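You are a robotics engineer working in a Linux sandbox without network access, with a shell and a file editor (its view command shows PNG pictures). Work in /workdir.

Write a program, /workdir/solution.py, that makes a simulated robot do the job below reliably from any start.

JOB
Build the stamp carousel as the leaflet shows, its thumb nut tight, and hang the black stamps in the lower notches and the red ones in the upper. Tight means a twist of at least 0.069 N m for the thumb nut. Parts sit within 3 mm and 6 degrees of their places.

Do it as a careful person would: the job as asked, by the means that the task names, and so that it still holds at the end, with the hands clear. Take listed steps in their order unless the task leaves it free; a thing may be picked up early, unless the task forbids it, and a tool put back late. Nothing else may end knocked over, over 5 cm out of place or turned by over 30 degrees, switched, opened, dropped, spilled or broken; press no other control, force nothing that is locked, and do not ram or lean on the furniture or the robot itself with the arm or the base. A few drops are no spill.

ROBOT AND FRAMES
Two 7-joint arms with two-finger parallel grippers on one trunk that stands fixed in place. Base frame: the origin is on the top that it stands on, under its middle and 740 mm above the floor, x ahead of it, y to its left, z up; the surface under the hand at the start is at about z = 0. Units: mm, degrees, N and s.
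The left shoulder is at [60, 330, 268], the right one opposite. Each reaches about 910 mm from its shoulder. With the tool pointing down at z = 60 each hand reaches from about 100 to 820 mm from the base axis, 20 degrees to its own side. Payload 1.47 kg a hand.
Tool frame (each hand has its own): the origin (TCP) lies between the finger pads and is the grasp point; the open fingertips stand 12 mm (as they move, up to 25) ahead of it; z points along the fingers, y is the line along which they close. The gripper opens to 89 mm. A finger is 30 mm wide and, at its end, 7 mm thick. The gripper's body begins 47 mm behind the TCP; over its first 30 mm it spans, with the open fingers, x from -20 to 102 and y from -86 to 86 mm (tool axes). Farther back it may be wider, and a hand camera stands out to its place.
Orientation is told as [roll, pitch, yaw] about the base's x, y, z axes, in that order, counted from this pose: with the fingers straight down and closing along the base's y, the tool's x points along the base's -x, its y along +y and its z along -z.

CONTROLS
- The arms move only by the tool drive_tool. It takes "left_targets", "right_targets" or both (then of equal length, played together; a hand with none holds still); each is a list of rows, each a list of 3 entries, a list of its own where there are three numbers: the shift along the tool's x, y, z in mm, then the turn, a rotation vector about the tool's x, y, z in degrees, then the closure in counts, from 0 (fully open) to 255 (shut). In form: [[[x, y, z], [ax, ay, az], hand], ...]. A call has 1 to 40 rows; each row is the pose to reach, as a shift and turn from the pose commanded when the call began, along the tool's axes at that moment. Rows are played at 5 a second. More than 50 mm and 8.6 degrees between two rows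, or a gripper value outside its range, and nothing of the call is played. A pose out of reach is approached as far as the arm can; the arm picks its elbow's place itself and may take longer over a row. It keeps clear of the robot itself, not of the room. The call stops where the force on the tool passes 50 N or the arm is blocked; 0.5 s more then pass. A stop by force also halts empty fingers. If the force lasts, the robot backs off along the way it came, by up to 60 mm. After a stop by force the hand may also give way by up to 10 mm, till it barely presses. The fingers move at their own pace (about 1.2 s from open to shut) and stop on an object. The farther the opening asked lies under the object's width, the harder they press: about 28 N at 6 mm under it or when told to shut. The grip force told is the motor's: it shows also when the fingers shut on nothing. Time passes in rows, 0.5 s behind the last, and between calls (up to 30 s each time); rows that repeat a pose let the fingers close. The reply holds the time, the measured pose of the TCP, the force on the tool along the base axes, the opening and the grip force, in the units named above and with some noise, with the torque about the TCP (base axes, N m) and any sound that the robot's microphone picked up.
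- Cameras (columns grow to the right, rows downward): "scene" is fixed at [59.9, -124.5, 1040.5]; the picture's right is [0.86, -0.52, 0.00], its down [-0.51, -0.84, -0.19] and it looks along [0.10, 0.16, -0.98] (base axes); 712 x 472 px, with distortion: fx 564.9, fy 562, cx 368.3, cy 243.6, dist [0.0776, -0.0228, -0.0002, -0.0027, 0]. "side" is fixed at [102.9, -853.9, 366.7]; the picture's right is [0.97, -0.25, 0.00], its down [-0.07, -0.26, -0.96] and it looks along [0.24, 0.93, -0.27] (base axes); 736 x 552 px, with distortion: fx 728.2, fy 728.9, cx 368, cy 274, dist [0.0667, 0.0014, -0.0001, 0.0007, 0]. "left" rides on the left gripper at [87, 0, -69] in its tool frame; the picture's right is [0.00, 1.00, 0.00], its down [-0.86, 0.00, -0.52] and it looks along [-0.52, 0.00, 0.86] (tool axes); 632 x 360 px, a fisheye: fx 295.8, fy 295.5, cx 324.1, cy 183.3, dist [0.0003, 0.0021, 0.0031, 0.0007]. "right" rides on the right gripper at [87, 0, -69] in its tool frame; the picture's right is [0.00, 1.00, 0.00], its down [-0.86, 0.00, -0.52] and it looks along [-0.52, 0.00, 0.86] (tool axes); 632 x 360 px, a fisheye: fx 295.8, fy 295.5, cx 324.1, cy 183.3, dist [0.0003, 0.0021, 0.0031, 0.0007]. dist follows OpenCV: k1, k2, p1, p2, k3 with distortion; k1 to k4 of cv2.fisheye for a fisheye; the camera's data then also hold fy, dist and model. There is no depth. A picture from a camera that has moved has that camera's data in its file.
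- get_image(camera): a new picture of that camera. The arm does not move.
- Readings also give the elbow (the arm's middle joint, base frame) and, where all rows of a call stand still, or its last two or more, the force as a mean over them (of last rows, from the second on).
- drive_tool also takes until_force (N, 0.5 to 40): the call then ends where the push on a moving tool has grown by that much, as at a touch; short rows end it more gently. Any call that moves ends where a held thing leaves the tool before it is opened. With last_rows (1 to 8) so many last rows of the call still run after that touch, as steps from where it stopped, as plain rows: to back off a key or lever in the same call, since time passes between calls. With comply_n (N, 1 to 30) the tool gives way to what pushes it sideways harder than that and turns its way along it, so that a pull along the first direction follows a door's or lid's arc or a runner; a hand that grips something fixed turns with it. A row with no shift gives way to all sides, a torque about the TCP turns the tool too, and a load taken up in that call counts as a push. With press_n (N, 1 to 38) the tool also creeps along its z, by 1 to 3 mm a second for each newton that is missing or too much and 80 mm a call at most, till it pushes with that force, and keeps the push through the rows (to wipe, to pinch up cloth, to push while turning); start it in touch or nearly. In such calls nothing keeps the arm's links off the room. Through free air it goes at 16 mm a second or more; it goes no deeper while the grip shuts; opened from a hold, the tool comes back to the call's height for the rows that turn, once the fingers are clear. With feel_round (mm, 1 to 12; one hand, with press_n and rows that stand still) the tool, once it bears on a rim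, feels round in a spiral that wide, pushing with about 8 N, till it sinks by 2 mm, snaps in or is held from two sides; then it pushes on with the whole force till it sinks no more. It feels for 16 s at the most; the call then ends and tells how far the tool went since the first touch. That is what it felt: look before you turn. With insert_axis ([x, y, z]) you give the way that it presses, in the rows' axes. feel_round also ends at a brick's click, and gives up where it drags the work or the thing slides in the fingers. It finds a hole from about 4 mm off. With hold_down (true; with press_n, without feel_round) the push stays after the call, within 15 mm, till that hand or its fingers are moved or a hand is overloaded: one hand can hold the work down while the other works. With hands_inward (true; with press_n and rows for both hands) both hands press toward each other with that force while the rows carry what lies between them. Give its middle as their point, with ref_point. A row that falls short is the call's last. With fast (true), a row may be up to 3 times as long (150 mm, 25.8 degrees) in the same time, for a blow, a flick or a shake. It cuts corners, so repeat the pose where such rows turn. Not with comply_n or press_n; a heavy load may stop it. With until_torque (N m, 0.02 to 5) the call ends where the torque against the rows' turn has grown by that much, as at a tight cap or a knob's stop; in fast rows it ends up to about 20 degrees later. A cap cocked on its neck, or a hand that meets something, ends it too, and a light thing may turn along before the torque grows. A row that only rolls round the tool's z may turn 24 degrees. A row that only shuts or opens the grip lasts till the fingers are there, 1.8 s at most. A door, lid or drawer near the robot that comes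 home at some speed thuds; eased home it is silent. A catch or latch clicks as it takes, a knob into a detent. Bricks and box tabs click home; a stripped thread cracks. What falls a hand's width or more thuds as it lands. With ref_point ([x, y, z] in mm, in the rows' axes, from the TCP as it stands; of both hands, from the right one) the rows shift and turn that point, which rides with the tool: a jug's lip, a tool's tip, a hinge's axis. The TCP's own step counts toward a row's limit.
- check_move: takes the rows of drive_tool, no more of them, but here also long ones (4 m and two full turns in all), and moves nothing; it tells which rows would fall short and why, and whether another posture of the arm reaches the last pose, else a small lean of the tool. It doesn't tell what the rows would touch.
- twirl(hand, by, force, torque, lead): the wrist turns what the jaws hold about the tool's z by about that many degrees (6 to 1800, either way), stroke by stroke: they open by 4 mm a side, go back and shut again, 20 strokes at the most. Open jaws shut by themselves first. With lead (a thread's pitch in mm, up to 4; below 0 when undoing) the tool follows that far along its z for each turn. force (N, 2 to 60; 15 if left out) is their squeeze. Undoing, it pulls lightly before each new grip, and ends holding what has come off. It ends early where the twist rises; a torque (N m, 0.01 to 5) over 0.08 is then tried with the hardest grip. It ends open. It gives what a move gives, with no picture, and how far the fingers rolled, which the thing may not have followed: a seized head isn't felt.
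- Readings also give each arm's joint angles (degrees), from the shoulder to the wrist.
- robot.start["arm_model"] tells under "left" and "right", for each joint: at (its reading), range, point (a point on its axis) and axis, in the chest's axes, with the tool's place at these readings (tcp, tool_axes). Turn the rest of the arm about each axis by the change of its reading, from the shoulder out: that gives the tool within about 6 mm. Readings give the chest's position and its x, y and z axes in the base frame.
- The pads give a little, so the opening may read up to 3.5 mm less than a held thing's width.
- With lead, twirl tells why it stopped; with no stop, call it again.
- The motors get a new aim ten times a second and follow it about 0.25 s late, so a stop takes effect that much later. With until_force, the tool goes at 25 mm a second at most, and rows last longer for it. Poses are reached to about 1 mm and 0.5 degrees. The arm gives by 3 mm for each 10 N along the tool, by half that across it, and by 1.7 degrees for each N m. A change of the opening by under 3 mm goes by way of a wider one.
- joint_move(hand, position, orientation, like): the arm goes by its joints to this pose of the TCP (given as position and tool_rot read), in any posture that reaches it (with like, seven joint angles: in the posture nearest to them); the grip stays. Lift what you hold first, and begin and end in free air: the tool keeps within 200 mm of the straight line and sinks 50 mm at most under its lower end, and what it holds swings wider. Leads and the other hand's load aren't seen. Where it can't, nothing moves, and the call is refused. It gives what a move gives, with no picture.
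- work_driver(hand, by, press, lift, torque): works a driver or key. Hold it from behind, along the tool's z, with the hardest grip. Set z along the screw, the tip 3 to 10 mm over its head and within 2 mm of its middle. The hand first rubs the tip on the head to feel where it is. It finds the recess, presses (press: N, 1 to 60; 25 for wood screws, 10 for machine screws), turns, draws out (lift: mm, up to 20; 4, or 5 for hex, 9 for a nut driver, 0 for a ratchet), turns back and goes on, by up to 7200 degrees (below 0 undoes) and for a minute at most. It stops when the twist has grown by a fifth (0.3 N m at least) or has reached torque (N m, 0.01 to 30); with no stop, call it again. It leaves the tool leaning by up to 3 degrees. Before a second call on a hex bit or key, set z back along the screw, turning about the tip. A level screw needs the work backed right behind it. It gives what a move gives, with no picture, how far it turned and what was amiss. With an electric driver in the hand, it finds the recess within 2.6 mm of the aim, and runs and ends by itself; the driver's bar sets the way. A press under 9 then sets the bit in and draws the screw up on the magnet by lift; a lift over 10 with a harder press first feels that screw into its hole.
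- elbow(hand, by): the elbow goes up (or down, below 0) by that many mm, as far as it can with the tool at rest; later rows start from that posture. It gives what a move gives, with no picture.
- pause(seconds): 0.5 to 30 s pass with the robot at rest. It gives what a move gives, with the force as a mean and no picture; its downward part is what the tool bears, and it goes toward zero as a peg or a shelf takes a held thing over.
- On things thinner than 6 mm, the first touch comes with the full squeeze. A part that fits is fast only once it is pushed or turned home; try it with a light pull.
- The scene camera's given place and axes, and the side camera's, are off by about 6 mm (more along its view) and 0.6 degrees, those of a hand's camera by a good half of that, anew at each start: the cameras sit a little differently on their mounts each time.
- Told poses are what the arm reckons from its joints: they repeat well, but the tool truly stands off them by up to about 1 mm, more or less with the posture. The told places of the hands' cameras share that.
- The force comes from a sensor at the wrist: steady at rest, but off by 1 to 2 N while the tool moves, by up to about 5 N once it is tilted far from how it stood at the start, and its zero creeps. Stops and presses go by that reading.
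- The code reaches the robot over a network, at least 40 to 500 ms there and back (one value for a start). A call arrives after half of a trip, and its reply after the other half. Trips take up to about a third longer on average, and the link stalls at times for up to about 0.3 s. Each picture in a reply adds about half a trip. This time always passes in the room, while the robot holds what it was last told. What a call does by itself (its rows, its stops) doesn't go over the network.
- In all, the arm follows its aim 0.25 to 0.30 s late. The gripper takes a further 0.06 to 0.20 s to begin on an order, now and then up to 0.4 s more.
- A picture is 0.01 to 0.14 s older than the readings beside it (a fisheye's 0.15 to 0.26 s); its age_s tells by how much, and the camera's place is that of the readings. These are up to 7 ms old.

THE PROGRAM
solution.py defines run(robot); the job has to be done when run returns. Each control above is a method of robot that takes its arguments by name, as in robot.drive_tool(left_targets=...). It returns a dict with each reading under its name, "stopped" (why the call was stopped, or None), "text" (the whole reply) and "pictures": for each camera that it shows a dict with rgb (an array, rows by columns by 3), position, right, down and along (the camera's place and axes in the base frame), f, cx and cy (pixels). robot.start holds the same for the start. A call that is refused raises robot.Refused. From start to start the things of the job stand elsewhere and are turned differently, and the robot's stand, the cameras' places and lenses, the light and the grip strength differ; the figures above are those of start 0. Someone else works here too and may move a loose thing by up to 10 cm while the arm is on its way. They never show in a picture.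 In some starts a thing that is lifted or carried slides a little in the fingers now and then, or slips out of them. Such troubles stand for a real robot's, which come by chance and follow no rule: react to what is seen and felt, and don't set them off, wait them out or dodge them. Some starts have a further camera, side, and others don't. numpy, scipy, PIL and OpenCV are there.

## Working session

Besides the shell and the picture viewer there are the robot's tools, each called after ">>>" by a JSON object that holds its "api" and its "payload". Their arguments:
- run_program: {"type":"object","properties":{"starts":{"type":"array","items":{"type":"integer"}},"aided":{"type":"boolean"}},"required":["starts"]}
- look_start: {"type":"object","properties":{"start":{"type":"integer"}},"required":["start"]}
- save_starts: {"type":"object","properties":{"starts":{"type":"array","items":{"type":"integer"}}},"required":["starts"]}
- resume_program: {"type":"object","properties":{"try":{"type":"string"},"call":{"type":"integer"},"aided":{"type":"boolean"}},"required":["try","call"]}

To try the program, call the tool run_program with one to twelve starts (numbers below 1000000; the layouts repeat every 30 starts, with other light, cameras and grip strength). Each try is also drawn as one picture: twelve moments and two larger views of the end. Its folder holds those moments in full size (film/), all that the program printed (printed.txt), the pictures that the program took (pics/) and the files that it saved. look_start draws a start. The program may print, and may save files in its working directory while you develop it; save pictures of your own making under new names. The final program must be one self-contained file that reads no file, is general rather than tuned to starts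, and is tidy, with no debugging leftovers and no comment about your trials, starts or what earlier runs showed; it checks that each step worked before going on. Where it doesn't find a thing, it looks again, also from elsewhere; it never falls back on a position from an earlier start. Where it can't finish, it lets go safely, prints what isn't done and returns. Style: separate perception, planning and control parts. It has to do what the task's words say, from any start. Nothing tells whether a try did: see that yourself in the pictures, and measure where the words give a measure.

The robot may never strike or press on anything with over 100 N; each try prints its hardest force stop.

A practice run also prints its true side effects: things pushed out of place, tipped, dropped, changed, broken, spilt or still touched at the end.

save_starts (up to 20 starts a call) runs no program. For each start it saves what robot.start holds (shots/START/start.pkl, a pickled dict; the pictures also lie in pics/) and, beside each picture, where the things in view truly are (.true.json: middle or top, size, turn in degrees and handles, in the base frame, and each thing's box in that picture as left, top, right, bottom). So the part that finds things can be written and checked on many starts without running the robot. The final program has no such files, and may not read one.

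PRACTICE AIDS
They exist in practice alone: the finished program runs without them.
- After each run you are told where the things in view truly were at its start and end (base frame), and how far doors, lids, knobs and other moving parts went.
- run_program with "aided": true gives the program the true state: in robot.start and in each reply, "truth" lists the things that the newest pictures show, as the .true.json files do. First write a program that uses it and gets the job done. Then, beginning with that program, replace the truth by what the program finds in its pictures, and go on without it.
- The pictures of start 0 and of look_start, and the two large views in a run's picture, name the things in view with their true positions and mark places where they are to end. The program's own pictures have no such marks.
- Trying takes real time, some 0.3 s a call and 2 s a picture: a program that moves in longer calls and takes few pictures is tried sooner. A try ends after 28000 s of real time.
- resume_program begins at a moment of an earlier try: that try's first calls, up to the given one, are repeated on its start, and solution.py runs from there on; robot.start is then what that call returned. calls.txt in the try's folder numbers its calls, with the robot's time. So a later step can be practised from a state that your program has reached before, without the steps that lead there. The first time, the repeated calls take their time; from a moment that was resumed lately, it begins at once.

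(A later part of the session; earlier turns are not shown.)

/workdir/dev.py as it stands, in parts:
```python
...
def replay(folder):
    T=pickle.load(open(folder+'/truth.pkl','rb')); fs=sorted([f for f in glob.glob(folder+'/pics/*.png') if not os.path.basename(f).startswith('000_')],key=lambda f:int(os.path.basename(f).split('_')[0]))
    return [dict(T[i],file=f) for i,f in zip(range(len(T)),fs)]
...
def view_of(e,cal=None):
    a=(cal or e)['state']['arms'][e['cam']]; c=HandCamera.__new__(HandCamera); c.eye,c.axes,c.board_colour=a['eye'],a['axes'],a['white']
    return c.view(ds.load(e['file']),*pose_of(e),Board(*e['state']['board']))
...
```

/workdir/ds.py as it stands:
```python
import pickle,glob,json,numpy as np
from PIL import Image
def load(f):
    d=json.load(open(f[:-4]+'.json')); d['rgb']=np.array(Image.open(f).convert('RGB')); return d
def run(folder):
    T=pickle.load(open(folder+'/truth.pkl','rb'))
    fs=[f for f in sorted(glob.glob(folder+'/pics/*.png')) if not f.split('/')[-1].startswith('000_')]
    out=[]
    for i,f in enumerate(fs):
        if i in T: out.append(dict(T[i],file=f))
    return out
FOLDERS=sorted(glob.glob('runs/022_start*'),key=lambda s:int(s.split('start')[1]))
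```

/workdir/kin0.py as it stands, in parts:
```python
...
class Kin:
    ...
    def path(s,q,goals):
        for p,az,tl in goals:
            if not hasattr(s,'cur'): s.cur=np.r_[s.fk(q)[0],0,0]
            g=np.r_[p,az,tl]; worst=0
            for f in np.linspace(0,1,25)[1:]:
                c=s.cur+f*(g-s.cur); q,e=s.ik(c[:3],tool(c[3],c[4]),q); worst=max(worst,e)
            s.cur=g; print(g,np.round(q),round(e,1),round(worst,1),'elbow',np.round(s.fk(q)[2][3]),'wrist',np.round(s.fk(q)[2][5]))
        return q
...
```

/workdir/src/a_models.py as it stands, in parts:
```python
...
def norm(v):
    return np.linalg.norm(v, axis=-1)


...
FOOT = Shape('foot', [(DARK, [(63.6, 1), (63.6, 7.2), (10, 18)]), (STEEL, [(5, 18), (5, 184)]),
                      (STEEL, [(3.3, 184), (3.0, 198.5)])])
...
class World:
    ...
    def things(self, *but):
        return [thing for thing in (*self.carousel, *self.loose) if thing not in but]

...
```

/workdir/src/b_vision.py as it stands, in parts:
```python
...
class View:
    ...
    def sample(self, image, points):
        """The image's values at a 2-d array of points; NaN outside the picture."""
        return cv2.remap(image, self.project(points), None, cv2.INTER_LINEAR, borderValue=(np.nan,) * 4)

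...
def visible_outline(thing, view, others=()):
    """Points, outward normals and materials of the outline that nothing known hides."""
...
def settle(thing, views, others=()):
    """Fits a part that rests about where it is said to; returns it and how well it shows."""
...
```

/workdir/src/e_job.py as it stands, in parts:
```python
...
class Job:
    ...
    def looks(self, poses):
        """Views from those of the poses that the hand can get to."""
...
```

```bash
cd /workdir && cat src/e_job.py
```

```text
# ======================================================================================
# The job
# ======================================================================================

TIGHT = 0.11   # N m: what the nut has to bear, well over the 0.069 that is asked for
MOST_STEPS, MOST_SETBACKS = 70, 16


class CannotFinish(Exception):
    """Trying again would not help."""


class Job:
    """Does the first step that is still open, and after a setback looks at the table anew."""

    def __init__(self, robot):
        self.robot, self.world, self.arm, self.overview = robot, None, None, None
        self.arms = {side: Arm(robot, side) for side in SIGNS}
        self.unsurveyed, self.lost, self.pushed = ['right', 'left'], set(), []
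        self.tight = self.inspected = False

    def run(self):
        setbacks, trouble = 0, None
        for _ in range(MOST_STEPS):
            step = self.recover if trouble else self.next_step()
            if step is None:
                return
            try:
                step()
                trouble = None
            except Setback as setback:
                setbacks, trouble = setbacks + 1, setback
                print(f'Setback: {setback}.')
                if setbacks > MOST_SETBACKS:
                    break
        raise CannotFinish('too much went wrong')

    def next_step(self):
        if self.world is None:
            return self.begin
        if self.unsurveyed:
            return self.survey
        if len(self.world.tower) <= len(STACK):
            return self.stack
        if not self.tight:
            return self.tighten
        if self.notches_to_fill():
            return self.hang
        if not self.inspected:
            return self.inspect
        return self.push_home if self.notches_to_mend() else None

    def notches_to_fill(self):
        world = self.world
        return [notch for notch in world.notches if notch not in world.hung and (
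            STAMPS_OF[notch[0]] not in self.lost or any(t.shape is STAMPS_OF[notch[0]] for t in world.loose))]

    def notches_to_mend(self):
        return [notch for notch in self.world.hung if askew(self.world, notch) and self.pushed.count(notch) < 2]

    def not_done(self):
        world = self.world
        if world is None or not world.tower:
            return ['nothing is built']
        things = [f'the {shape.name} is not on the post' for shape in STACK[len(world.tower) - 1:]]
        things += [] if self.tight else ['the thumb nut is not tight']
        for stamp in STAMPS_OF.values():
            count = PARTS[stamp] - sum(t.shape is stamp and not askew(world, n) for n, t in world.hung.items())
            things += [f'{count} {stamp.name}(s) not hung'] if count else []
        return things

    # ---- Getting about

    def rise(self):
        """Lifts the hand over everything; a stretched arm draws in as it rises."""
        arm = self.arm
        if arm.position[2] < SAFE_HEIGHT - 5:
            top, inward = at_height(arm.pose, SAFE_HEIGHT), unit((arm.chain.points[0] - arm.position) * [1, 1, 0])
            arm.move(top if arm.reaches([top]) else shifted(top, 80 * inward))

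    def follow(self, poses):
        for pose in poses:
            if not self.arm.hop(pose):
                raise Setback(f'the {self.arm.side} arm found no way')

    def park(self):
        self.rise()
        self.follow(WAY_OUT[self.arm.side])
        self.arm = None

    def use(self, side):
        """Brings that arm to the board, with the other one out of its way."""
        if self.arm is not self.arms[side]:
            if self.arm is not None:
                self.park()
            self.arm = self.arms[side]
            self.follow(WAY_OUT[side][-2::-1])
        return self.arm

    def travel(self, goal, then=()):
        """Goes to the goal by a clear route from which the poses in then are in reach, if there is one."""
        arm = self.arm
        for route in itertools.islice(routes(self.world, arm.pose, goal, arm.gap, arm.held), 4):
            if arm.reaches([*route, *then]):
                arm.move(*route)
                return True
        return False

    # ---- Looking

    def look(self):
        return self.arm.look(self.world.board)

    def looks(self, poses):
        """Views from those of the poses that the hand can get to."""
        self.rise()
        self.arm.set_opening(89)
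        views = []
        for pose in poses:
            high = at_height(pose, SAFE_HEIGHT)
            if (views or self.arm.hop(high)) and self.travel(pose, [high]):
                views.append(self.look())
        return views

    def begin(self):
        """Clears the view and finds the board: from above, else with a hand camera."""
        for side in ('right', 'left'):
            self.arm = self.arms[side]
            self.park()
        self.overview = View(self.robot.get_image(camera='scene')['pictures']['scene'])
        for x, azimuth in itertools.product((300, 450), (-180, -20)):
            if find_board(self.overview) is None and self.use('right').hop(np.array([x, 0, 450, azimuth, -10.0])):
                self.overview = self.arm.look(None)
        self.world = World(find_board(self.overview))
        if self.world.board is None:
            raise CannotFinish('the board is not to be seen')

    def survey(self):
        """Finds the parts on a hand's half of the board, and measures on them how its camera sits."""
        world, side = self.world, self.unsurveyed[0]
        camera, centre = self.use(side).camera, world.board.place(SIGNS[side] * 170)
        places = places_near(centre, 230) + UP * BOARD_TOP
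        places = places[world.board.beyond(places) < 15]
        views = self.looks(poses_above(centre, side))
        bold = [shape for shape in PARTS if shape not in (NUT, SLEEVE)]
        for view in views:
            seen = World(world.board)
            find_missing(seen, [view], places, bold, SEEN)
            if seen.tower and seen.loose:
                break
        else:
            raise Setback('the parts are not to be seen')
        camera.calibrate(seen.things(), views, (10, 6, 3, 2))
        find_missing(world, views, places, bold, SEEN)
        views += self.looks(close_poses(world.board, side)) if world.tower else []
        near = [thing for thing in world.things() if norm(thing.origin - centre) < 230]
        camera.calibrate(near, views, (8, 5, 3, 2, 2))
        find_missing(world, views, places, PARTS, SURE)
        world.pegs += [Thing(PEG, thing.origin, thing.axes) for thing in world.loose if thing.shape is SLEEVE]
        if not world.tower:
            raise Setback('the foot is not to be seen')
        align_board(world, self.overview)
        self.unsurveyed.pop(0)

    def measure_carousel(self):
        """Finds where the post stands now, from opposite sides; returns the views."""
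        world, sign = self.world, SIGNS[self.arm.side]
        views = self.looks([np.r_[world.post[:2], 285, sign * azimuth, -5] for azimuth in (100, 250)])
        if not fit_carousel(world, views, 0):
            finds = search(world.landmark.shape, views, places_near(world.post, 130) + UP * world.landmark.origin[2])
            if not finds:
                raise Setback('the carousel is not to be seen')
            world.move_carousel(finds[0][0])
        if not world.hung:
            fit_upper_disc(world, views)
        return views

    def take_stock(self, near):
        """Checks the parts round a point, and looks farther afield for those that are missing."""
        world, side, finds = self.world, self.arm.side, []
        tours = [(centre, poses_above(centre, side)) for centre in [near, *stations(world.board)]]
        tours.insert(1, (world.post, poses_round_carousel(world.post, side)))
        for centre, poses in tours:
            views = self.looks(poses)
            if not views:
                continue
            check_loose(world, views, centre, 170)
            if norm((centre - world.post)[:2]) < 170:
                self.check_carousel(views)
            finds += find_missing(world, views, resting_places(world, centre, 170), PARTS, SURE, fallen=True)
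            if centre is world.post and self.wants(SLEEVE) and self.sleeve_on_post():
                world.tower.append(world.next_seat())
            if not any(world.missing(shape) for shape in PARTS if shape not in self.lost):
                return
        adopt(world, finds, SEEN)
        self.lost = {shape for shape in PARTS if world.missing(shape)}

    def wants(self, shape):
        """Whether that shape comes next on the post and one of its kind is unaccounted for."""
        world = self.world
        return len(world.tower) <= len(STACK) and world.next_seat().shape is shape and world.missing(shape) > 0

    def check_carousel(self, views):
        world = self.world
        fit_carousel(world, views, 2)
        if self.tight:
            check_notches(world, views)
        elif any(self.wants(shape) for shape in (LARGE_DISC, SMALL_DISC, NUT)):
            world.tower += filter(None, [part_on_post(world, views)])

    def sleeve_on_post(self):
        """A bright sleeve hardly shows on the bright post, so the fingers feel for it."""
        seat, arm = self.world.next_seat(), self.arm
        grasp = self.choose(seat, mounting_grasps(seat))
        if grasp is None:
            return False
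        pose = grasp.pose(seat)
        if not self.travel(backed_off(pose, 60), [pose]) or arm.touch(pose, 5):
            raise Setback('the fingers could not get to the post')
        arm.set_opening(GRIPS[SLEEVE].width - 7)
        there = arm.grips(seat)
        self.release(GRIPS[SLEEVE].opening)
        return there

    def confirm(self, thing, views):
        """Checks in the newest view that the part is still there, and refits it to all of them."""
        others = self.world.things(thing)
        if in_view(thing, views[-1:], others):
            fitted, score = settle(thing, views[-1:], others)
            if score < 0.8 * SEEN or norm(fitted.middle - thing.middle) > 6:
                raise Setback(f'the {thing.shape.name} is not where it was')
            thing.become(settle(fitted, views, others)[0])

    def sight_load(self):
        """Measures how far the held part has slid and turned; returns the view."""
        arm, view = self.arm, self.look()
        if arm.held.shape is not SLEEVE:
            load, score = fit_along(arm.load, [view], self.world.things(), range(-3, 14), 0.3)
            if score < 0.7 * SEEN:
                raise Setback(f'the {load.shape.name} does not sit right in the fingers')
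            arm.held = load.within(arm.position, arm.axes)
        return view

    # ---- Taking and leaving

    def loose_part(self, shape):
        """The part of that shape to take next: an upright one, near the post."""
        world = self.world
        if not any(thing.shape is shape for thing in world.loose) and shape not in self.lost:
            self.take_stock(self.arm.position)
            return None
        return min((thing for thing in world.loose if thing.shape is shape), default=None,
                   key=lambda thing: (thing.lean > UPRIGHT, norm(thing.origin - world.post)))

    def choose(self, thing, grasps):
        """Brings the open hand over the part, for the first grasp that is clear and in reach."""
        arm, near = self.arm, False
        self.rise()
        for grasp in itertools.islice(clear_grasps(self.world, thing, grasps), 30):
            path = grasp.approach(thing)
            high = at_height(path[0], max(SAFE_HEIGHT, path[0][2]))
            near = near or arm.hop(high)
            if near and arm.reaches([high, *path]):
                arm.set_opening(grasp.opening)
                arm.move(high)
                return grasp
        return None

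    def pick(self, thing, grasps):
        """Takes and lifts the part, looking on the way down; False if no grasp will do."""
        arm, views = self.arm, []
        grasp = self.choose(thing, grasps)
        if grasp is None:
            return False
        self.world.letdowns.append(thing.moved(0))
        for stage in range(len(grasp.way) + 2):
            pose = grasp.approach(thing)[stage]
            if stage < 2:
                arm.move(pose)
            elif arm.touch(pose, 5) and norm(arm.position - pose[:3]) > 4:
                raise Setback(f'something is in the way of the {thing.shape.name}')
            if stage == 0 or thing.shape is not SLEEVE or thing.lean > UPRIGHT:
                views.append(self.look())
                self.confirm(thing, views)
        arm.touch(at_height(grasp.pose(thing), arm.position[2]), 5)
        arm.grasp(thing, grasp)
        self.world.loose.remove(thing)
        self.world.letdowns.pop()
        arm.move(*(shifted(arm.pose, shift) for shift in grasp.way), step=15)
        return True

    def fetch(self, thing):
        """Takes the part as it is held for mounting; where that won't do, sets it up handily instead."""
        if self.pick(thing, mounting_grasps(thing)):
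            return True
        self.rearrange(thing)
        return False

    def rearrange(self, thing):
        """Sets the part on a free spot, upright if that can be; if it is hemmed in, a neighbour instead."""
        world, sides = self.world, sorted(SIGNS, key=lambda side: side != self.arm.side)
        for part, grasps, side in itertools.product(neighbours(world, thing), (moving_grasps, makeshift_grasps), sides):
            if any(clear_grasps(world, part, grasps(part, side))):
                self.use(side)
                if self.pick(part, grasps(part, side)):
                    return self.set_down()
        world.letdowns.append(thing.moved(0))
        raise Setback(f'neither hand can take the {thing.shape.name}')

    def set_down(self):
        """Sets the held part on a free spot, and looks how it rests there."""
        arm = self.arm
        for pose in itertools.islice(resting_poses(self.world, arm.held, arm.side, arm.pose, arm.gap, arm.makeshift), 30):
            if self.travel(raised(pose, 40), [pose]):
                break
        else:
            raise Setback(f'there is no place for the {arm.held.shape.name}')
        arm.touch(raised(pose, -10), 3)
        place = arm.load.middle
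        self.release(opening_round(arm.gap))
        self.take_stock(place)

    def release(self, opening):
        self.arm.set_opening(opening)
        self.arm.move(backed_off(self.arm.pose, 55), step=20)

    def recover(self):
        """Frees the hand, and looks anew where it was at work."""
        arm = self.arm
        if arm is None or self.world is None:
            return
        arm.rest()
        if arm.held is not None:
            arm.move(shifted(arm.pose, drawn_out(self.world, arm.load)), step=10)
            return self.set_down()
        place = arm.position
        if place[2] < SAFE_HEIGHT - 50:
            self.release(max(arm.opening, min(arm.gap + 12, 89), 45))
        if not self.unsurveyed:
            self.take_stock(place)

    # ---- Building

    def stack(self):
        """Puts the next part on the post."""
        world, shape = self.world, self.world.next_seat().shape
        arm = self.use(GRIPS[shape].side)
        thing = self.loose_part(shape)
        if thing is None:
            if shape in self.lost:
                raise CannotFinish(f'the {shape.name} is not to be found')
            return
        self.measure_carousel()
        if not self.fetch(thing):
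            return
        seat, yaw = world.next_seat().origin, notch_yaw(world)
        for pose in itertools.islice(poses_on_post(world, arm.held, yaw), 10):
            if self.travel(over_post(pose, seat, shape), [pose]):
                break
        else:
            raise Setback(f'there is no way to the post with the {shape.name}')
        self.sight_load()
        for _ in range(2):
            pose = upright_pose(arm.held, seat, arm.pose[3] + turn_to(arm.load, yaw))
            arm.move(at_height(pose, arm.position[2] + 2))
            self.lower_onto_post(pose, seat[2])
            seat = np.r_[arm.load.origin[:2], seat[2]]
            if abs(turn_to(arm.load, yaw)) < 1.5:
                break
        self.release(GRIPS[shape].opening)
        thing = world.next_seat() if shape is SLEEVE else part_on_post(world, [self.look()])
        if thing is None:
            raise Setback(f'the {shape.name} does not show on the post')
        world.tower.append(thing)

    def lower_onto_post(self, pose, level):
        """Lowers the held part till it sits; where it catches on the post, feels for its bore."""
        arm, shape, aim = self.arm, self.arm.held.shape, pose
        allowed = {SLEEVE: GRIPS[SLEEVE].sag + 5, NUT: 12}.get(shape, 4)
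        for radius in (2.5, 2.5, 4, 4, None):
            if not arm.touch(raised(aim, -6), 4):
                raise Setback(f'the {shape.name} found nothing to sit on')
            self.sight_load()
            if arm.load.origin[2] - level < allowed:
                return
            if radius:
                caught = arm.position[2]
                arm.feel_for_hole(radius)
                sank = caught - arm.position[2] > 1.5
                aim = np.r_[arm.position[:2], pose[2:]] if sank else pose
                if not sank:
                    arm.move(raised(arm.pose, 3), at_height(pose, caught + 3), step=5)
        raise Setback(f'the {shape.name} does not go onto the post')

    def tighten(self):
        """Screws the nut down, tries its twist at rest and checks that it sits on the disc."""
        world, arm = self.world, self.use('right')
        nut, seat = world.tower[-1], world.tower[-2].at(SMALL_DISC.height)
        self.sight_nut(self.measure_carousel())
        grasp = self.choose(nut, map(GRIPS[NUT].grasp, (-110, -80, -140)))
        if grasp is None:
            raise Setback('the thumb nut is out of reach')
        arm.move(raised(grasp.pose(nut), 40))
        for _ in range(4):
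            self.sight_nut([self.look()])
            if arm.touch(np.r_[grasp.pose(nut)[:3], arm.pose[3], 0], 5):
                raise Setback('something is in the way of the thumb nut')
            if arm.twirl(1440, TIGHT):
                self.sight_nut([self.look()])
                arm.grasp(nut, grasp)
                self.tight = arm.twist(TIGHT)
            arm.set_opening(GRIPS[NUT].opening)
            if self.tight:
                break
            arm.move(grasp.pose(nut))
        self.release(GRIPS[NUT].opening)
        self.sight_nut(self.measure_carousel())
        if not self.tight or nut.origin[2] - seat[2] > 2.5:
            self.tight = False
            raise Setback('the thumb nut is not home')

    def sight_nut(self, views):
        world = self.world
        nut = world.tower.pop()
        found = part_on_post(world, views)
        if found is None:
            raise Setback('the thumb nut does not show on the post')
        nut.origin = np.r_[world.post[:2], found.origin[2]]
        world.tower.append(nut)

    # ---- Hanging

    def hang(self):
        """Hangs a stamp, the black ones first; what stands in front of the notch is taken or moved first."""
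        world, arm = self.world, self.use('right')
        notch = min(self.notches_to_fill(), key=lambda n: (n[0] is SMALL_DISC, len(in_the_way(world, n))))
        shape, blocking = STAMPS_OF[notch[0]], in_the_way(world, notch)
        self.inspected = False
        if len(blocking) > 1 or blocking and blocking[0].shape is not shape:
            return self.rearrange(blocking[0])
        stamp = blocking[0] if blocking else self.loose_part(shape)
        if stamp is None or not self.fetch(stamp):
            return
        for entry, home in poses_at_notch(world, arm.held, notch, arm.pose[3]):
            if self.travel(entry, [home]):
                break
        else:
            raise Setback('there is no way to the notch')
        fit_carousel(world, [self.sight_load()], 4.5, [arm.load])
        arm.move(upright_pose(arm.held, entry_of(world.seat_in(notch)), arm.pose[3]))
        self.slide_home(notch)

    def slide_home(self, notch):
        """Slides the held stamp to the notch's end, lowers its knob onto the disc and checks it there."""
        world, arm = self.world, self.arm
        seat, start = world.seat_in(notch), arm.pose
        home = at_height(upright_pose(arm.held, seat.origin, start[3]), start[2])
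        for aside in (0, 1.2, -1.2):
            aim = shifted(home, seat.axes[:, 1] * aside)
            if not arm.touch(aim, 2.5) or seat.local(arm.load.origin)[0] < 1.5:
                break
            arm.move(shifted(arm.pose, seat.axes[:, 0] * 2))
        if seat.local(arm.load.origin)[0] > 6 or not arm.touch(raised(arm.pose, -ENTRY_UP - 4), 2.5):
            arm.move(at_height(arm.pose, start[2]), step=5)
            raise Setback(f'the {seat.shape.name} does not go into its notch')
        world.hung[notch] = arm.load
        self.release(RELEASE_GAP)
        stamp = stamp_in(world, notch, [self.look()])
        if stamp is None:
            raise Setback(f'the {seat.shape.name} does not show in its notch')
        world.hung[notch] = stamp

    def push_home(self):
        """Takes a stamp that hangs short of its notch's end, and slides it in."""
        world, arm, notch = self.world, self.use('right'), self.notches_to_mend()[0]
        stamp = world.hung[notch]
        self.pushed.append(notch)
        self.inspected = False
        facing = azimuths('right', -135, world.seat_in(notch).yaw + 180, 360)
        grasp = self.choose(stamp, map(GRIPS[stamp.shape].grasp, facing))
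        if grasp is None:
            return
        arm.move(grasp.approach(stamp)[1])
        self.confirm(stamp, [self.look()])
        if arm.touch(grasp.pose(stamp), 5):
            raise Setback(f'something is in the way of the {stamp.shape.name}')
        arm.grasp(world.hung.pop(notch), grasp)
        arm.move(raised(arm.pose, 4))
        self.slide_home(notch)

    def inspect(self):
        """Looks at the finished carousel from above and from three sides."""
        self.use('right')
        views = self.measure_carousel()
        check_notches(self.world, views + self.looks(poses_round_carousel(self.world.post, 'right')))
        self.inspected = True

    def leave(self):
        """Lets go of what is still held, as low as it can, and takes the hand away."""
        try:
            if self.arm is not None and self.arm.held is not None:
                self.arm.touch(at_height(self.arm.pose, BOARD_TOP), 3)
                self.release(opening_round(self.arm.gap))
            if self.arm is not None:
                self.park()
        except Setback as setback:
            print(f'Setback: {setback}.')


def run(robot):
    job = Job(robot)
    try:
        job.run()
    except CannotFinish as reason:
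        print(f'Stopping: {reason}.')
    job.leave()
    left = job.not_done()
    print('Not done: ' + '; '.join(left) + '.' if left else 'The carousel is built and all ten stamps hang.')
```

```bash
cd /workdir && cat devwrap.py tmp/fault1.py dev.py build.py tmp/t30.py; ls runs
```

```text
# ---------------- dev wrapper (not part of the final program)
import sys as _sys, pickle as _pickle, time as _time, traceback as _tb
_SH={'foot':FOOT,'sleeve':SLEEVE,'large':LARGE_DISC,'small':SMALL_DISC,'nut':NUT,'black':BLACK_STAMP,'red':RED_STAMP}
def _f(v,n=1): return ','.join(f'{x:.{n}f}' for x in np.ravel(v))
def _tag():
    return '>'.join(fr.name for fr in _tb.extract_stack() if fr.name in Job.__dict__ and fr.name not in('run','look','<lambda>'))
def _pack(t): return None if t is None else (t.shape.name,t.origin.copy(),t.axes.copy())
def _snap(job):
    w=job.world
    if w is None: return None
    return dict(board=(w.board.centre,w.board.axes,w.board.half,w.board.verge),loose=[_pack(t) for t in w.loose],tower=[_pack(t) for t in w.tower],
                hung={(n[0].name,n[1]):_pack(t) for n,t in w.hung.items()},pegs=[_pack(t) for t in w.pegs],tight=job.tight,
                arms={s:dict(eye=a.camera.eye,axes=a.camera.axes,white=a.camera.board_colour,held=_pack(a.held),opening=a.opening,
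                             reply={k:v for k,v in a.reply.items() if k.startswith(s)}) for s,a in job.arms.items()})
class _Proxy:
    def __init__(s,robot):
        s.r=robot; s.start=robot.start; s.Refused=robot.Refused; s.job=None; s.T={}; s.n=0; s.truth=None; s.t=0
    def __getattr__(s,name):
        def call(**kw):
            s.n+=1
            try: r=(FAULT and FAULT(s,name,kw)) or getattr(s.r,name)(**kw)
            except s.Refused as e: print(s.n,name,'REFUSED',str(e)[:200]); raise
            if name=='get_image':
                s.truth=r.get('truth'); s.T[len(s.T)]=dict(n=s.n,tag=_tag(),cam=kw['camera'],truth=s.truth,state=_snap(s.job)); print(s.n,'IMAGE',len(s.T)-1,_tag())
            elif name=='check_move':
                if 'every row is in reach' not in r['text']: print(s.n,'check NO',r['text'][:200].replace('\n',' '))
            elif name!='pause':
                side=kw.get('hand') or ('left' if 'left_targets' in kw else 'right'); a=s.job.arms[side]; old=a.reply; a.reply=r; s.t=r['time_s']
                ex=[l[:150] for l in r['text'].split('\n') if not l.startswith(('time_s','left_','right_','chest','left joints','right joints')) and 'changed by as much' not in l]
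                print(s.n,r['time_s'],side[0],name[:5],*[f'{k}={v}' for k,v in kw.items() if k in('until_force','feel_round','by')],_f(a.pose),'F',_f(r[side+'_contact_force']),'Tz',r[side+'_torque'][2],'g',a.gap,'q',_f(r[side+'_joint angles'],0),'STOP' if r['stopped'] else '',*ex); a.reply=old
            return r
        return call
def _err(P,t):
    c=[x for x in P.truth or [] if [k for k in _SH if k in x['name']] and _SH[[k for k in _SH if k in x['name']][0]] is t.shape]
    if not c: return f'{t.shape.name[:5]}@{_f(t.middle)} l{t.lean:.0f}'
    x=min(c,key=lambda x:norm(x['centre']-t.middle)); e=t.middle-x['centre']
    return f"{t.shape.name[:5]} e={_f(e)}"+(f" y{wrap(t.yaw-x['yaw'],360/t.shape.notches[0]):.1f}" if t.shape.notches else '')+(f" l{t.lean:.0f}/{x['tilt']}" if max(t.lean,x['tilt'])>2 else '')
def _odd(P,t):
    return t.lean>2 or abs(t.origin[2]-8)>2 or min([norm(x['centre']-t.middle) for x in P.truth or []]+[99])>2.5
def _after(P,name,what):
    fn=getattr(Job,name)
    def g(self,*a,**k):
        r=fn(self,*a,**k); print('  #',name,' | '.join(_err(P,t) for t in what(self,*a) if t is not None)); return r
    setattr(Job,name,g)
_run=run
def run(robot):
    out=_sys.stdout; _sys.stdout=open('log.txt','w',buffering=1); P=_Proxy(robot); t0=_time.time(); c0=_time.process_time()
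    init=Job.__init__
    def _init(self,r): P.job=self; init(self,r)
    Job.__init__=_init
    for n,w in (('survey',lambda j:j.world.things()),('take_stock',lambda j,*a:[t for t in j.world.loose if _odd(P,t)]),('measure_carousel',lambda j:[j.world.tower[0],*j.world.discs.values()]),('confirm',lambda j,t,v:[t]),
                ('sight_load',lambda j:[j.arm.load]),('sight_nut',lambda j,v:j.world.tower[-1:]),('slide_home',lambda j,n:[j.world.hung[n],j.world.seat_in(n)]),('inspect',lambda j:j.world.carousel)): _after(P,n,w)
    for n in ('settle','fit_along'):
        def mk(fn,n):
            def g(*a,**k):
                t,sc=fn(*a,**k); who=_sys._getframe(1).f_code.co_name
                if who!='search' and (who!='check_loose' or sc<.6): print('   score',who,t.shape.name[:5],f'{sc:.2f}')
                return t,sc
            return g
        globals()[n]=mk(globals()[n],n)
    _ch=Job.choose
    def choose(self,t,G):
        g=_ch(self,t,G); print('  > choose',t.shape.name,_f(t.middle,0),f'lean {t.lean:.0f} az {azimuth_of(t.axis):.0f}',g and f'az {g.azimuth:.0f} tilt {g.tilt:.0f} h {g.height:.0f} open {g.opening:.0f} {"MAKESHIFT" if g.makeshift else ""} way {_f(g.way[-1],0)}'); return g
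    Job.choose=choose
    _ad=adopt
    def _adopt(w,finds,bar):
        old=w.things(); _ad(w,finds,bar)
        if P.job.unsurveyed: return
        for t,sc in finds:
            if t not in old and not getattr(t,'told',0)==bar: t.told=bar; print('  > find','TAKEN' if t in w.things() else 'left ',f'{sc:.2f}',_f(t.middle,0),_err(P,t))
    globals()['adopt']=_adopt
    _ts=Job.take_stock
    def take_stock(self,near):
        _ts(self,near); print('  > truth',[(x['name'][:5],x['centre'],x['tilt'],x['yaw']) for x in P.truth or [] if x['tilt']>2])
    Job.take_stock=take_stock
    try: _run(P)
    except Exception: _tb.print_exc(file=_sys.stdout)
    finally:
        _pickle.dump(P.T,open('truth.pkl','wb')); _sys.stdout.close(); _sys.stdout=out
        L=open('log.txt').read().split('\n'); print(f'sim {P.t} real {_time.time()-t0:.0f} cpu {_time.process_time()-c0:.0f} calls {P.n}; setbacks:',sum(l.startswith('Setback') for l in L),[l[9:45] for l in L if l.startswith('Setback') and 'slipped' not in l][:5],L[-2][:200])
FAULT=None
MOST_STEPS, MOST_SETBACKS = 120, 24
_F={}
def FAULT(P,name,kw):
    arm=P.job.arm
    if not _F:
        seed=int(abs(P.start['left_position'][0]*10+P.start['right_position'][1]*1000))+SEED; rng=np.random.default_rng(seed)
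        _F.update(rng=rng,stack=rng.random()<STACKY,cur=None,last=False,drops=0); print('FAULT mode stack' if _F['stack'] else 'FAULT mode stamps')
    if name!='drive_tool' or arm is None or arm.held is None: return None
    tag=_tag(); rng=_F['rng']
    if tag.endswith('fetch>pick'):
        stamp='stamp' in arm.held.shape.name
        p=(0.12 if stamp else 0.65) if _F['stack'] else (0.65 if stamp else 0)
        go=rng.random()<p and not _F['last'] and _F['drops']<6; _F['last']=go
        _F['cur']=rng.choice(['travel','travel','travel','end']) if go else None
        return None
    if not _F['cur'] or 'set_down' in tag or 'tighten' in tag: return None
    if not (tag.endswith('travel') if _F['cur']=='travel' else tag.endswith(('slide_home','lower_onto_post'))): return None
    key=[k for k in kw if k.endswith('targets')][0]; rows=kw[key]; k=int(rng.integers(len(rows) if _F['cur']=='travel' else min(len(rows),4))); c=rows[0][2]
    rows=rows+[rows[-1]]*4; rows=rows[:k]+[[a,b,max(c-70,0)] for a,b,_ in rows[k:k+4]]
    _F['cur']=None; _F['drops']+=1
    P.r.drive_tool(**{key:rows[:40]}); r=P.r.drive_tool(**{key:[[[0,0,0],[0,0,0],c]]*3}); print('FAULT drop',arm.held.shape.name,tag,k)
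    return r
SEED=0; STACKY=0.45
import sys,pickle,json,os,glob,time; sys.path.insert(0,'/workdir')
for _f in sorted(glob.glob('/workdir/src/[a-e]_*.py')): exec(compile(open(_f).read(),_f,'exec'))
import ds
from mont import mont
np.set_printoptions(precision=2,suppress=True,linewidth=200)
SH={'foot':FOOT,'sleeve':SLEEVE,'large':LARGE_DISC,'small':SMALL_DISC,'nut':NUT,'black':BLACK_STAMP,'red':RED_STAMP}
def things(T):
    out=[]
    for t in T:
        s=[v for k,v in SH.items() if k in t['name']][0]
        if t['tilt']>3: continue
        out.append(Thing(s,np.array([*t['centre'][:2],t['foot_top_z'][0]],float),leaning(t['yaw'],0)))
    return out
def draw(view,W,scale=2,gain=1.3):
    im=cv2.resize(np.clip(view.rgb*gain,0,255).astype(np.uint8),None,fx=scale,fy=scale,interpolation=cv2.INTER_CUBIC)
    col=[(0,255,0),(255,0,255),(0,255,255),(0,0,255),(255,255,0),(255,255,255)]
    for t in W:
        P,N,M=visible_outline(t,view,[o for o in W if o is not t])
        for u,m in zip((view.project(P)+.5)*scale-.5,M):
            if abs(u).max()<5000: cv2.circle(im,tuple((u*16).astype(int)),10,col[m],-1,cv2.LINE_AA,4)
    return im
R0=np.diag([-1.,1.,-1.])
def toolpose(e):
    l=e['last']; s=e['cam']
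    return np.array(l[s+'_position'],float),Rotation.from_euler('xyz',l[s+'_tool_rot'],degrees=True).as_matrix()@R0,l[s+'_finger_gap']
_W={}
def woff(e):
    k=(e['file'].split('/pics')[0],e['cam'])
    if k not in _W:
        w=[]
        for x in ds.run(k[0]):
            if x['cam']==k[1]:
                p,R,g=toolpose(x); w.append(np.array(json.load(open(x['file'][:-4]+'.json'))['position'])-p-R@[86.68,0,-69.3])
        _W[k]=np.median(w,0)
    return _W[k]

def finger_corners_old(gap):
    tip = np.interp(gap, [30, 45, 65, 89], [25, 23, 19, 12])
    finger = [(x, gap / 2 + y, tip - z) for x in (-15, 15) for y, z in ((-0.5, -1.5), (9, -1.5), (-0.5, 60), (19, 40))]
    link = [(x, gap / 2 + y, tip - z) for x in (-15, 18) for y, z in ((3, 45), (19, 45), (0, 80), (55, 80))]
    return [np.array(c)*[1,s,1] for c in (finger,link) for s in (-1,1)]
_B={};_C={}
def board_of(folder):
    if folder not in _B: _B[folder]=find_board(View(ds.load(ds.run(folder)[0]['file'])))
    return _B[folder]
def mkview(e,mount=np.zeros(6),bal=True):
    d=ds.load(e['file']); folder=e['file'].split('/pics')[0]
    if e['cam']!='scene': d['position']=d['position']-woff(e)
    v=View(d); v.shift(mount)
    if e['cam']!='scene':
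        p,R,g=toolpose(e)
        for c in finger_corners(g): v.block(p+c@R.T)
    if bal:
        k=folder,e['cam']
        if k not in _C: _C[k]=mkview([x for x in ds.run(folder) if x['cam']==e['cam']][0],bal=False).colour_of(board_of(folder))
        v.balance(_C[k])
    return v
finger_corners=finger_hulls
BYNAME={s.name:s for s in (*PARTS,PEG)}
def unpack(t): return None if t is None else Thing(BYNAME[t[0]],t[1].copy(),t[2].copy())
def replay(folder):
    T=pickle.load(open(folder+'/truth.pkl','rb')); fs=sorted([f for f in glob.glob(folder+'/pics/*.png') if not os.path.basename(f).startswith('000_')],key=lambda f:int(os.path.basename(f).split('_')[0]))
    return [dict(T[i],file=f) for i,f in zip(range(len(T)),fs)]
def world_of(e):
    s=e['state']; return World(Board(*s['board']),[unpack(t) for t in s['loose']],[unpack(t) for t in s['tower']],{(BYNAME[n[0]],n[1]):unpack(t) for n,t in s['hung'].items()},[unpack(t) for t in s['pegs']])
def pose_of(e):
    r=e['state']['arms'][e['cam']]['reply']; s=e['cam']
    return np.array(r[s+'_position'],float),Rotation.from_euler('xyz',r[s+'_tool_rot'],degrees=True).as_matrix()*[-1,1,-1],r[s+'_finger_gap']
def view_of(e,cal=None):
    a=(cal or e)['state']['arms'][e['cam']]; c=HandCamera.__new__(HandCamera); c.eye,c.axes,c.board_colour=a['eye'],a['axes'],a['white']
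    return c.view(ds.load(e['file']),*pose_of(e),Board(*e['state']['board']))
def held_of(e):
    h=unpack(e['state']['arms'][e['cam']]['held']); return h and h.carried(*pose_of(e)[:2])
import sys,glob
s=''.join(open(f).read() for f in sorted(glob.glob('/workdir/src/[a-e]_*.py')))
if len(sys.argv)>1:
    s+=open('/workdir/devwrap.py').read()
    for f in sys.argv[2:]: s+='\n'+open(f).read()
open('/workdir/solution.py','w').write(s); compile(s,'solution.py','exec'); print(len(s.split('\n')),'lines')
import sys; sys.path.insert(0,"."); from dev import *
ims=[]
for s in (9,12,22,0,2,3,4,8,10,11,14,29):
    E=replay(f'runs/025_start{s}'); T=things(E[0]['truth']); foot=[t for t in T if t.shape is FOOT][0]; w=world_of(E[1]); r=[]
    for e in E[1:4]:
        if e['cam']!='right': continue
        e['state']['arms']['right']['white']=E[2]['state']['arms']['right']['white']
        v=view_of(e); f,sc=settle(foot,[v]); S=search(FOOT,[v],places_near(foot.origin,30)+UP*8); r.append(f'{sc:.2f}/{S[0][1] if S else 0:.2f} n={match(f,[v])[1][0]:.0f} d={norm(f.origin-foot.origin):.1f}')
        if s in(9,12,22): ims.append(draw(v,[f],1))
    print(s,r,E[2]['state']['arms']['right']['white'],(w.board.centre-foot.origin).round())
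mont(ims,'tmp/m.png',cols=3,gain=1,scale=0.8)
003_start0
004_start0
005_start0
006_start0
007_start0
008_start0
009_start0
010_start0
011_start0
012_start0
013_start0
014_start0
015_start0
016_start0
017_start0
018_start0
019_start0
020_start1
020_start2
020_start3
020_start4
021_start0
022_start1
022_start10
022_start11
022_start12
022_start13
022_start22
022_start29
022_start5
022_start6
022_start7
022_start8
022_start9
023_start1
023_start13
023_start7
024_start1
024_start13
024_start6
024_start7
025_start0
025_start10
025_start11
025_start12
025_start14
025_start2
025_start22
025_start29
025_start3
025_start4
025_start8
025_start9
```

```bash
cd /workdir && export OMP_NUM_THREADS=1 && cat > tmp/t31.py <<'EOF'
import sys; sys.path.insert(0,"."); from dev import *
def parts(thing,views,others=()):
    out={}
    for view in views:
        points, normals, materials = visible_outline(thing, view, others)
        across = normals * np.maximum(1.6 * norm(points - view.eye) / view.focal[0], 1.2)[:, None]
        for m in np.unique(materials):
            c=materials==m
            i,o=(view.sample(view.looks[m],(points[c]+s*across[c])[None]) for s in (-1,1))
            ok=~np.isnan(i[...,0]+o[...,1])
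            out[int(m)]=(int(ok.sum()),round(float(np.nanmean(i[...,0])),2),round(float(np.nanmean(np.clip(i[...,1]-o[...,1],0,1))),2))
    return out
for s in (9,12,22,0,2,3,4,8,10,11,14,29):
    E=replay(f'runs/025_start{s}'); T=things(E[0]['truth']); foot=[t for t in T if t.shape is FOOT][0]
    for e in E[1:4]:
        if e['cam']!='right': continue
        e['state']['arms']['right']['white']=E[2]['state']['arms']['right']['white']
        v=view_of(e); f,sc=settle(foot,[v]); print(s,f'{sc:.2f}',parts(f,[v]))
EOF
python3 tmp/t31.py; grep -v IMAGE runs/025_start9/log.txt | grep -E "Setback|survey|Stop" | head -30
```

```text
9 0.44 {0: (53, 0.71, 1.0), 4: (87, 0.33, 0.04)}
9 0.50 {0: (77, 0.72, 0.99), 4: (158, 0.55, 0.18)}
9 0.51 {0: (77, 0.69, 0.99), 4: (156, 0.67, 0.27)}
12 0.47 {0: (52, 0.76, 1.0), 4: (70, 0.12, 0.26)}
12 0.38 {0: (77, 0.54, 1.0), 4: (158, 0.48, 0.23)}
12 0.38 {0: (76, 0.48, 0.99), 4: (158, 0.67, 0.3)}
22 0.45 {0: (46, 0.69, 0.98), 4: (30, 0.09, 0.05)}
22 0.39 {0: (76, 0.59, 0.99), 4: (158, 0.52, 0.11)}
22 0.41 {0: (77, 0.52, 0.94), 4: (154, 0.66, 0.27)}
0 0.42 {0: (44, 0.68, 0.86), 4: (13, 0.21, 0.0)}
0 0.51 {0: (76, 0.81, 0.76), 4: (158, 0.48, 0.2)}
0 0.50 {0: (77, 0.87, 0.86), 4: (148, 0.54, 0.16)}
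2 0.41 {0: (45, 0.6, 0.96), 4: (28, 0.07, 0.0)}
2 0.51 {0: (77, 0.73, 0.97), 4: (158, 0.52, 0.2)}
2 0.52 {0: (77, 0.7, 0.98), 4: (150, 0.57, 0.29)}
3 0.39 {0: (49, 0.65, 0.92), 4: (47, 0.42, 0.02)}
3 0.55 {0: (77, 0.81, 0.88), 4: (158, 0.57, 0.16)}
3 0.55 {0: (77, 0.8, 0.81), 4: (152, 0.61, 0.22)}
4 0.44 {0: (54, 0.72, 1.0), 4: (96, 0.19, 0.0)}
4 0.43 {0: (77, 0.6, 1.0), 4: (158, 0.53, 0.19)}
4 0.60 {0: (77, 0.86, 0.99), 4: (158, 0.5, 0.26)}
8 0.43 {0: (53, 0.71, 0.99), 4: (93, 0.25, 0.18)}
8 0.53 {0: (76, 0.75, 0.99), 4: (158, 0.56, 0.2)}
8 0.60 {0: (77, 0.83, 0.97), 4: (154, 0.6, 0.33)}
10 0.47 {0: (50, 0.74, 0.96), 4: (57, 0.22, 0.0)}
10 0.56 {0: (76, 0.83, 0.97), 4: (158, 0.56, 0.17)}
10 0.54 {0: (77, 0.74, 0.96), 4: (158, 0.73, 0.27)}
11 0.45 {0: (47, 0.69, 0.94), 4: (30, 0.09, 0.0)}
11 0.54 {0: (76, 0.76, 0.97), 4: (158, 0.51, 0.21)}
11 0.56 {0: (77, 0.82, 0.97), 4: (158, 0.6, 0.15)}
14 0.56 {0: (42, 0.79, 0.99), 4: (12, 0.0, 0.01)}
14 0.62 {0: (76, 0.9, 0.99), 4: (158, 0.51, 0.2)}
14 0.67 {0: (77, 0.93, 0.99), 4: (150, 0.58, 0.29)}
29 0.42 {0: (46, 0.66, 0.99), 4: (31, 0.11, 0.04)}
29 0.59 {0: (76, 0.87, 0.99), 4: (158, 0.57, 0.17)}
29 0.57 {0: (77, 0.83, 0.97), 4: (150, 0.62, 0.21)}
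Setback: the foot is not to be seen.
Setback: the parts are not to be seen.
Setback: the foot is not to be seen.
Setback: the parts are not to be seen.
Setback: the parts are not to be seen.
Setback: the foot is not to be seen.
Setback: the parts are not to be seen.
Setback: the foot is not to be seen.
Setback: the parts are not to be seen.
Setback: the parts are not to be seen.
Setback: the parts are not to be seen.
Setback: the parts are not to be seen.
Setback: the foot is not to be seen.
Setback: the foot is not to be seen.
Setback: the parts are not to be seen.
Setback: the parts are not to be seen.
Setback: the parts are not to be seen.
Setback: the parts are not to be seen.
Setback: the foot is not to be seen.
Setback: the parts are not to be seen.
Setback: the parts are not to be seen.
Setback: the parts are not to be seen.
Setback: the parts are not to be seen.
Setback: the foot is not to be seen.
Setback: the parts are not to be seen.
Stopping: too much went wrong.
```

```bash
cd /workdir && export OMP_NUM_THREADS=1 && cat > tmp/t32.py <<'EOF'
import sys; sys.path.insert(0,"."); from dev import *
for s in (9,12,22,0,2,3,4,8,10,11,14,29):
    E=replay(f'runs/025_start{s}'); T=things(E[0]['truth']); foot=[t for t in T if t.shape is FOOT][0]; I=[];O=[]
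    for e in E[1:4]:
        if e['cam']!='right': continue
        e['state']['arms']['right']['white']=E[2]['state']['arms']['right']['white']
        v=view_of(e); f,sc=settle(foot,[v])
        points, normals, materials = visible_outline(f, v)
        across = normals * np.maximum(1.6 * norm(points - v.eye) / v.focal[0], 1.2)[:, None]; c=materials==0
        for L,sg in ((I,-1),(O,1)):
            x=np.log(v.sample(v.image,(points[c]+sg*across[c])[None])[0]+.03); L.append(np.c_[x[:,0],x[:,0]-x[:,1],x[:,0]-x[:,2]])
    I=np.vstack(I);O=np.vstack(O)
    print(s,'level',np.nanpercentile(I[:,0],[10,50,90]),'red',np.nanpercentile(I[:,1],[10,50,90]),'warm',np.nanpercentile(I[:,2],[10,50,90]),'| out level',np.nanpercentile(O[:,0],[10,50,90]),'warm',np.nanpercentile(O[:,2],[10,50,90]))
EOF
python3 tmp/t32.py; cat tmp/ed.py
```

```text
9 level [-1.02 -0.71 -0.37] red [-0.14 -0.12 -0.08] warm [-0.38 -0.34 -0.21] | out level [-0.21  0.12  0.26] warm [-0.1  -0.07 -0.03]
12 level [-1.03 -0.6  -0.24] red [-0.12 -0.09 -0.05] warm [-0.32 -0.25 -0.16] | out level [-0.15  0.15  0.37] warm [-0.06 -0.02  0.02]
22 level [-1.05 -0.65 -0.27] red [-0.11 -0.08 -0.04] warm [-0.32 -0.22 -0.13] | out level [-0.25  0.09  0.25] warm [-0.09 -0.05 -0.01]
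0 level [-1.18 -0.94 -0.43] red [-0.16 -0.13 -0.05] warm [-0.46 -0.38 -0.17] | out level [-0.73 -0.26  0.04] warm [-0.21 -0.09 -0.03]
2 level [-1.08 -0.83 -0.28] red [-0.13 -0.1  -0.05] warm [-0.34 -0.25 -0.1 ] | out level [-0.28  0.12  0.23] warm [-0.07 -0.03  0.02]
3 level [-1.03 -0.81 -0.31] red [-0.16 -0.12 -0.06] warm [-0.44 -0.33 -0.16] | out level [-0.36 -0.18  0.05] warm [-0.16 -0.1  -0.04]
4 level [-1.07 -0.78 -0.37] red [-0.1  -0.07 -0.02] warm [-0.29 -0.22 -0.07] | out level [-0.14  0.17  0.34] warm [-0.06 -0.03  0.01]
8 level [-1.12 -0.81 -0.41] red [-0.14 -0.12 -0.1 ] warm [-0.36 -0.33 -0.21] | out level [-0.29  0.02  0.21] warm [-0.08 -0.05 -0.01]
10 level [-1.11 -0.81 -0.37] red [-0.15 -0.13 -0.08] warm [-0.41 -0.35 -0.22] | out level [-0.34 -0.01  0.13] warm [-0.12 -0.08 -0.04]
11 level [-1.03 -0.81 -0.36] red [-0.11 -0.07  0.01] warm [-0.35 -0.27 -0.05] | out level [-0.26  0.03  0.19] warm [-0.14 -0.08 -0.04]
14 level [-1.4  -1.02 -0.52] red [-0.14 -0.11 -0.02] warm [-0.38 -0.32 -0.03] | out level [-0.29  0.02  0.18] warm [-0.11 -0.06 -0.01]
29 level [-1.03 -0.76 -0.46] red [-0.14 -0.11 -0.06] warm [-0.38 -0.33 -0.18] | out level [-0.29 -0.03  0.11] warm [-0.1  -0.06 -0.02]
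def sub(f,old,new,count=1):
    p='/workdir/src/'+f; s=open(p).read()
    assert s.count(old)>=1,(f,old[:60]); assert count!=1 or s.count(old)==1,('many',f,old[:60])
    open(p,'w').write(s.replace(old,new))
A,B,C,D,J='a_models.py','b_vision.py','c_planning.py','d_control.py','e_job.py'
```

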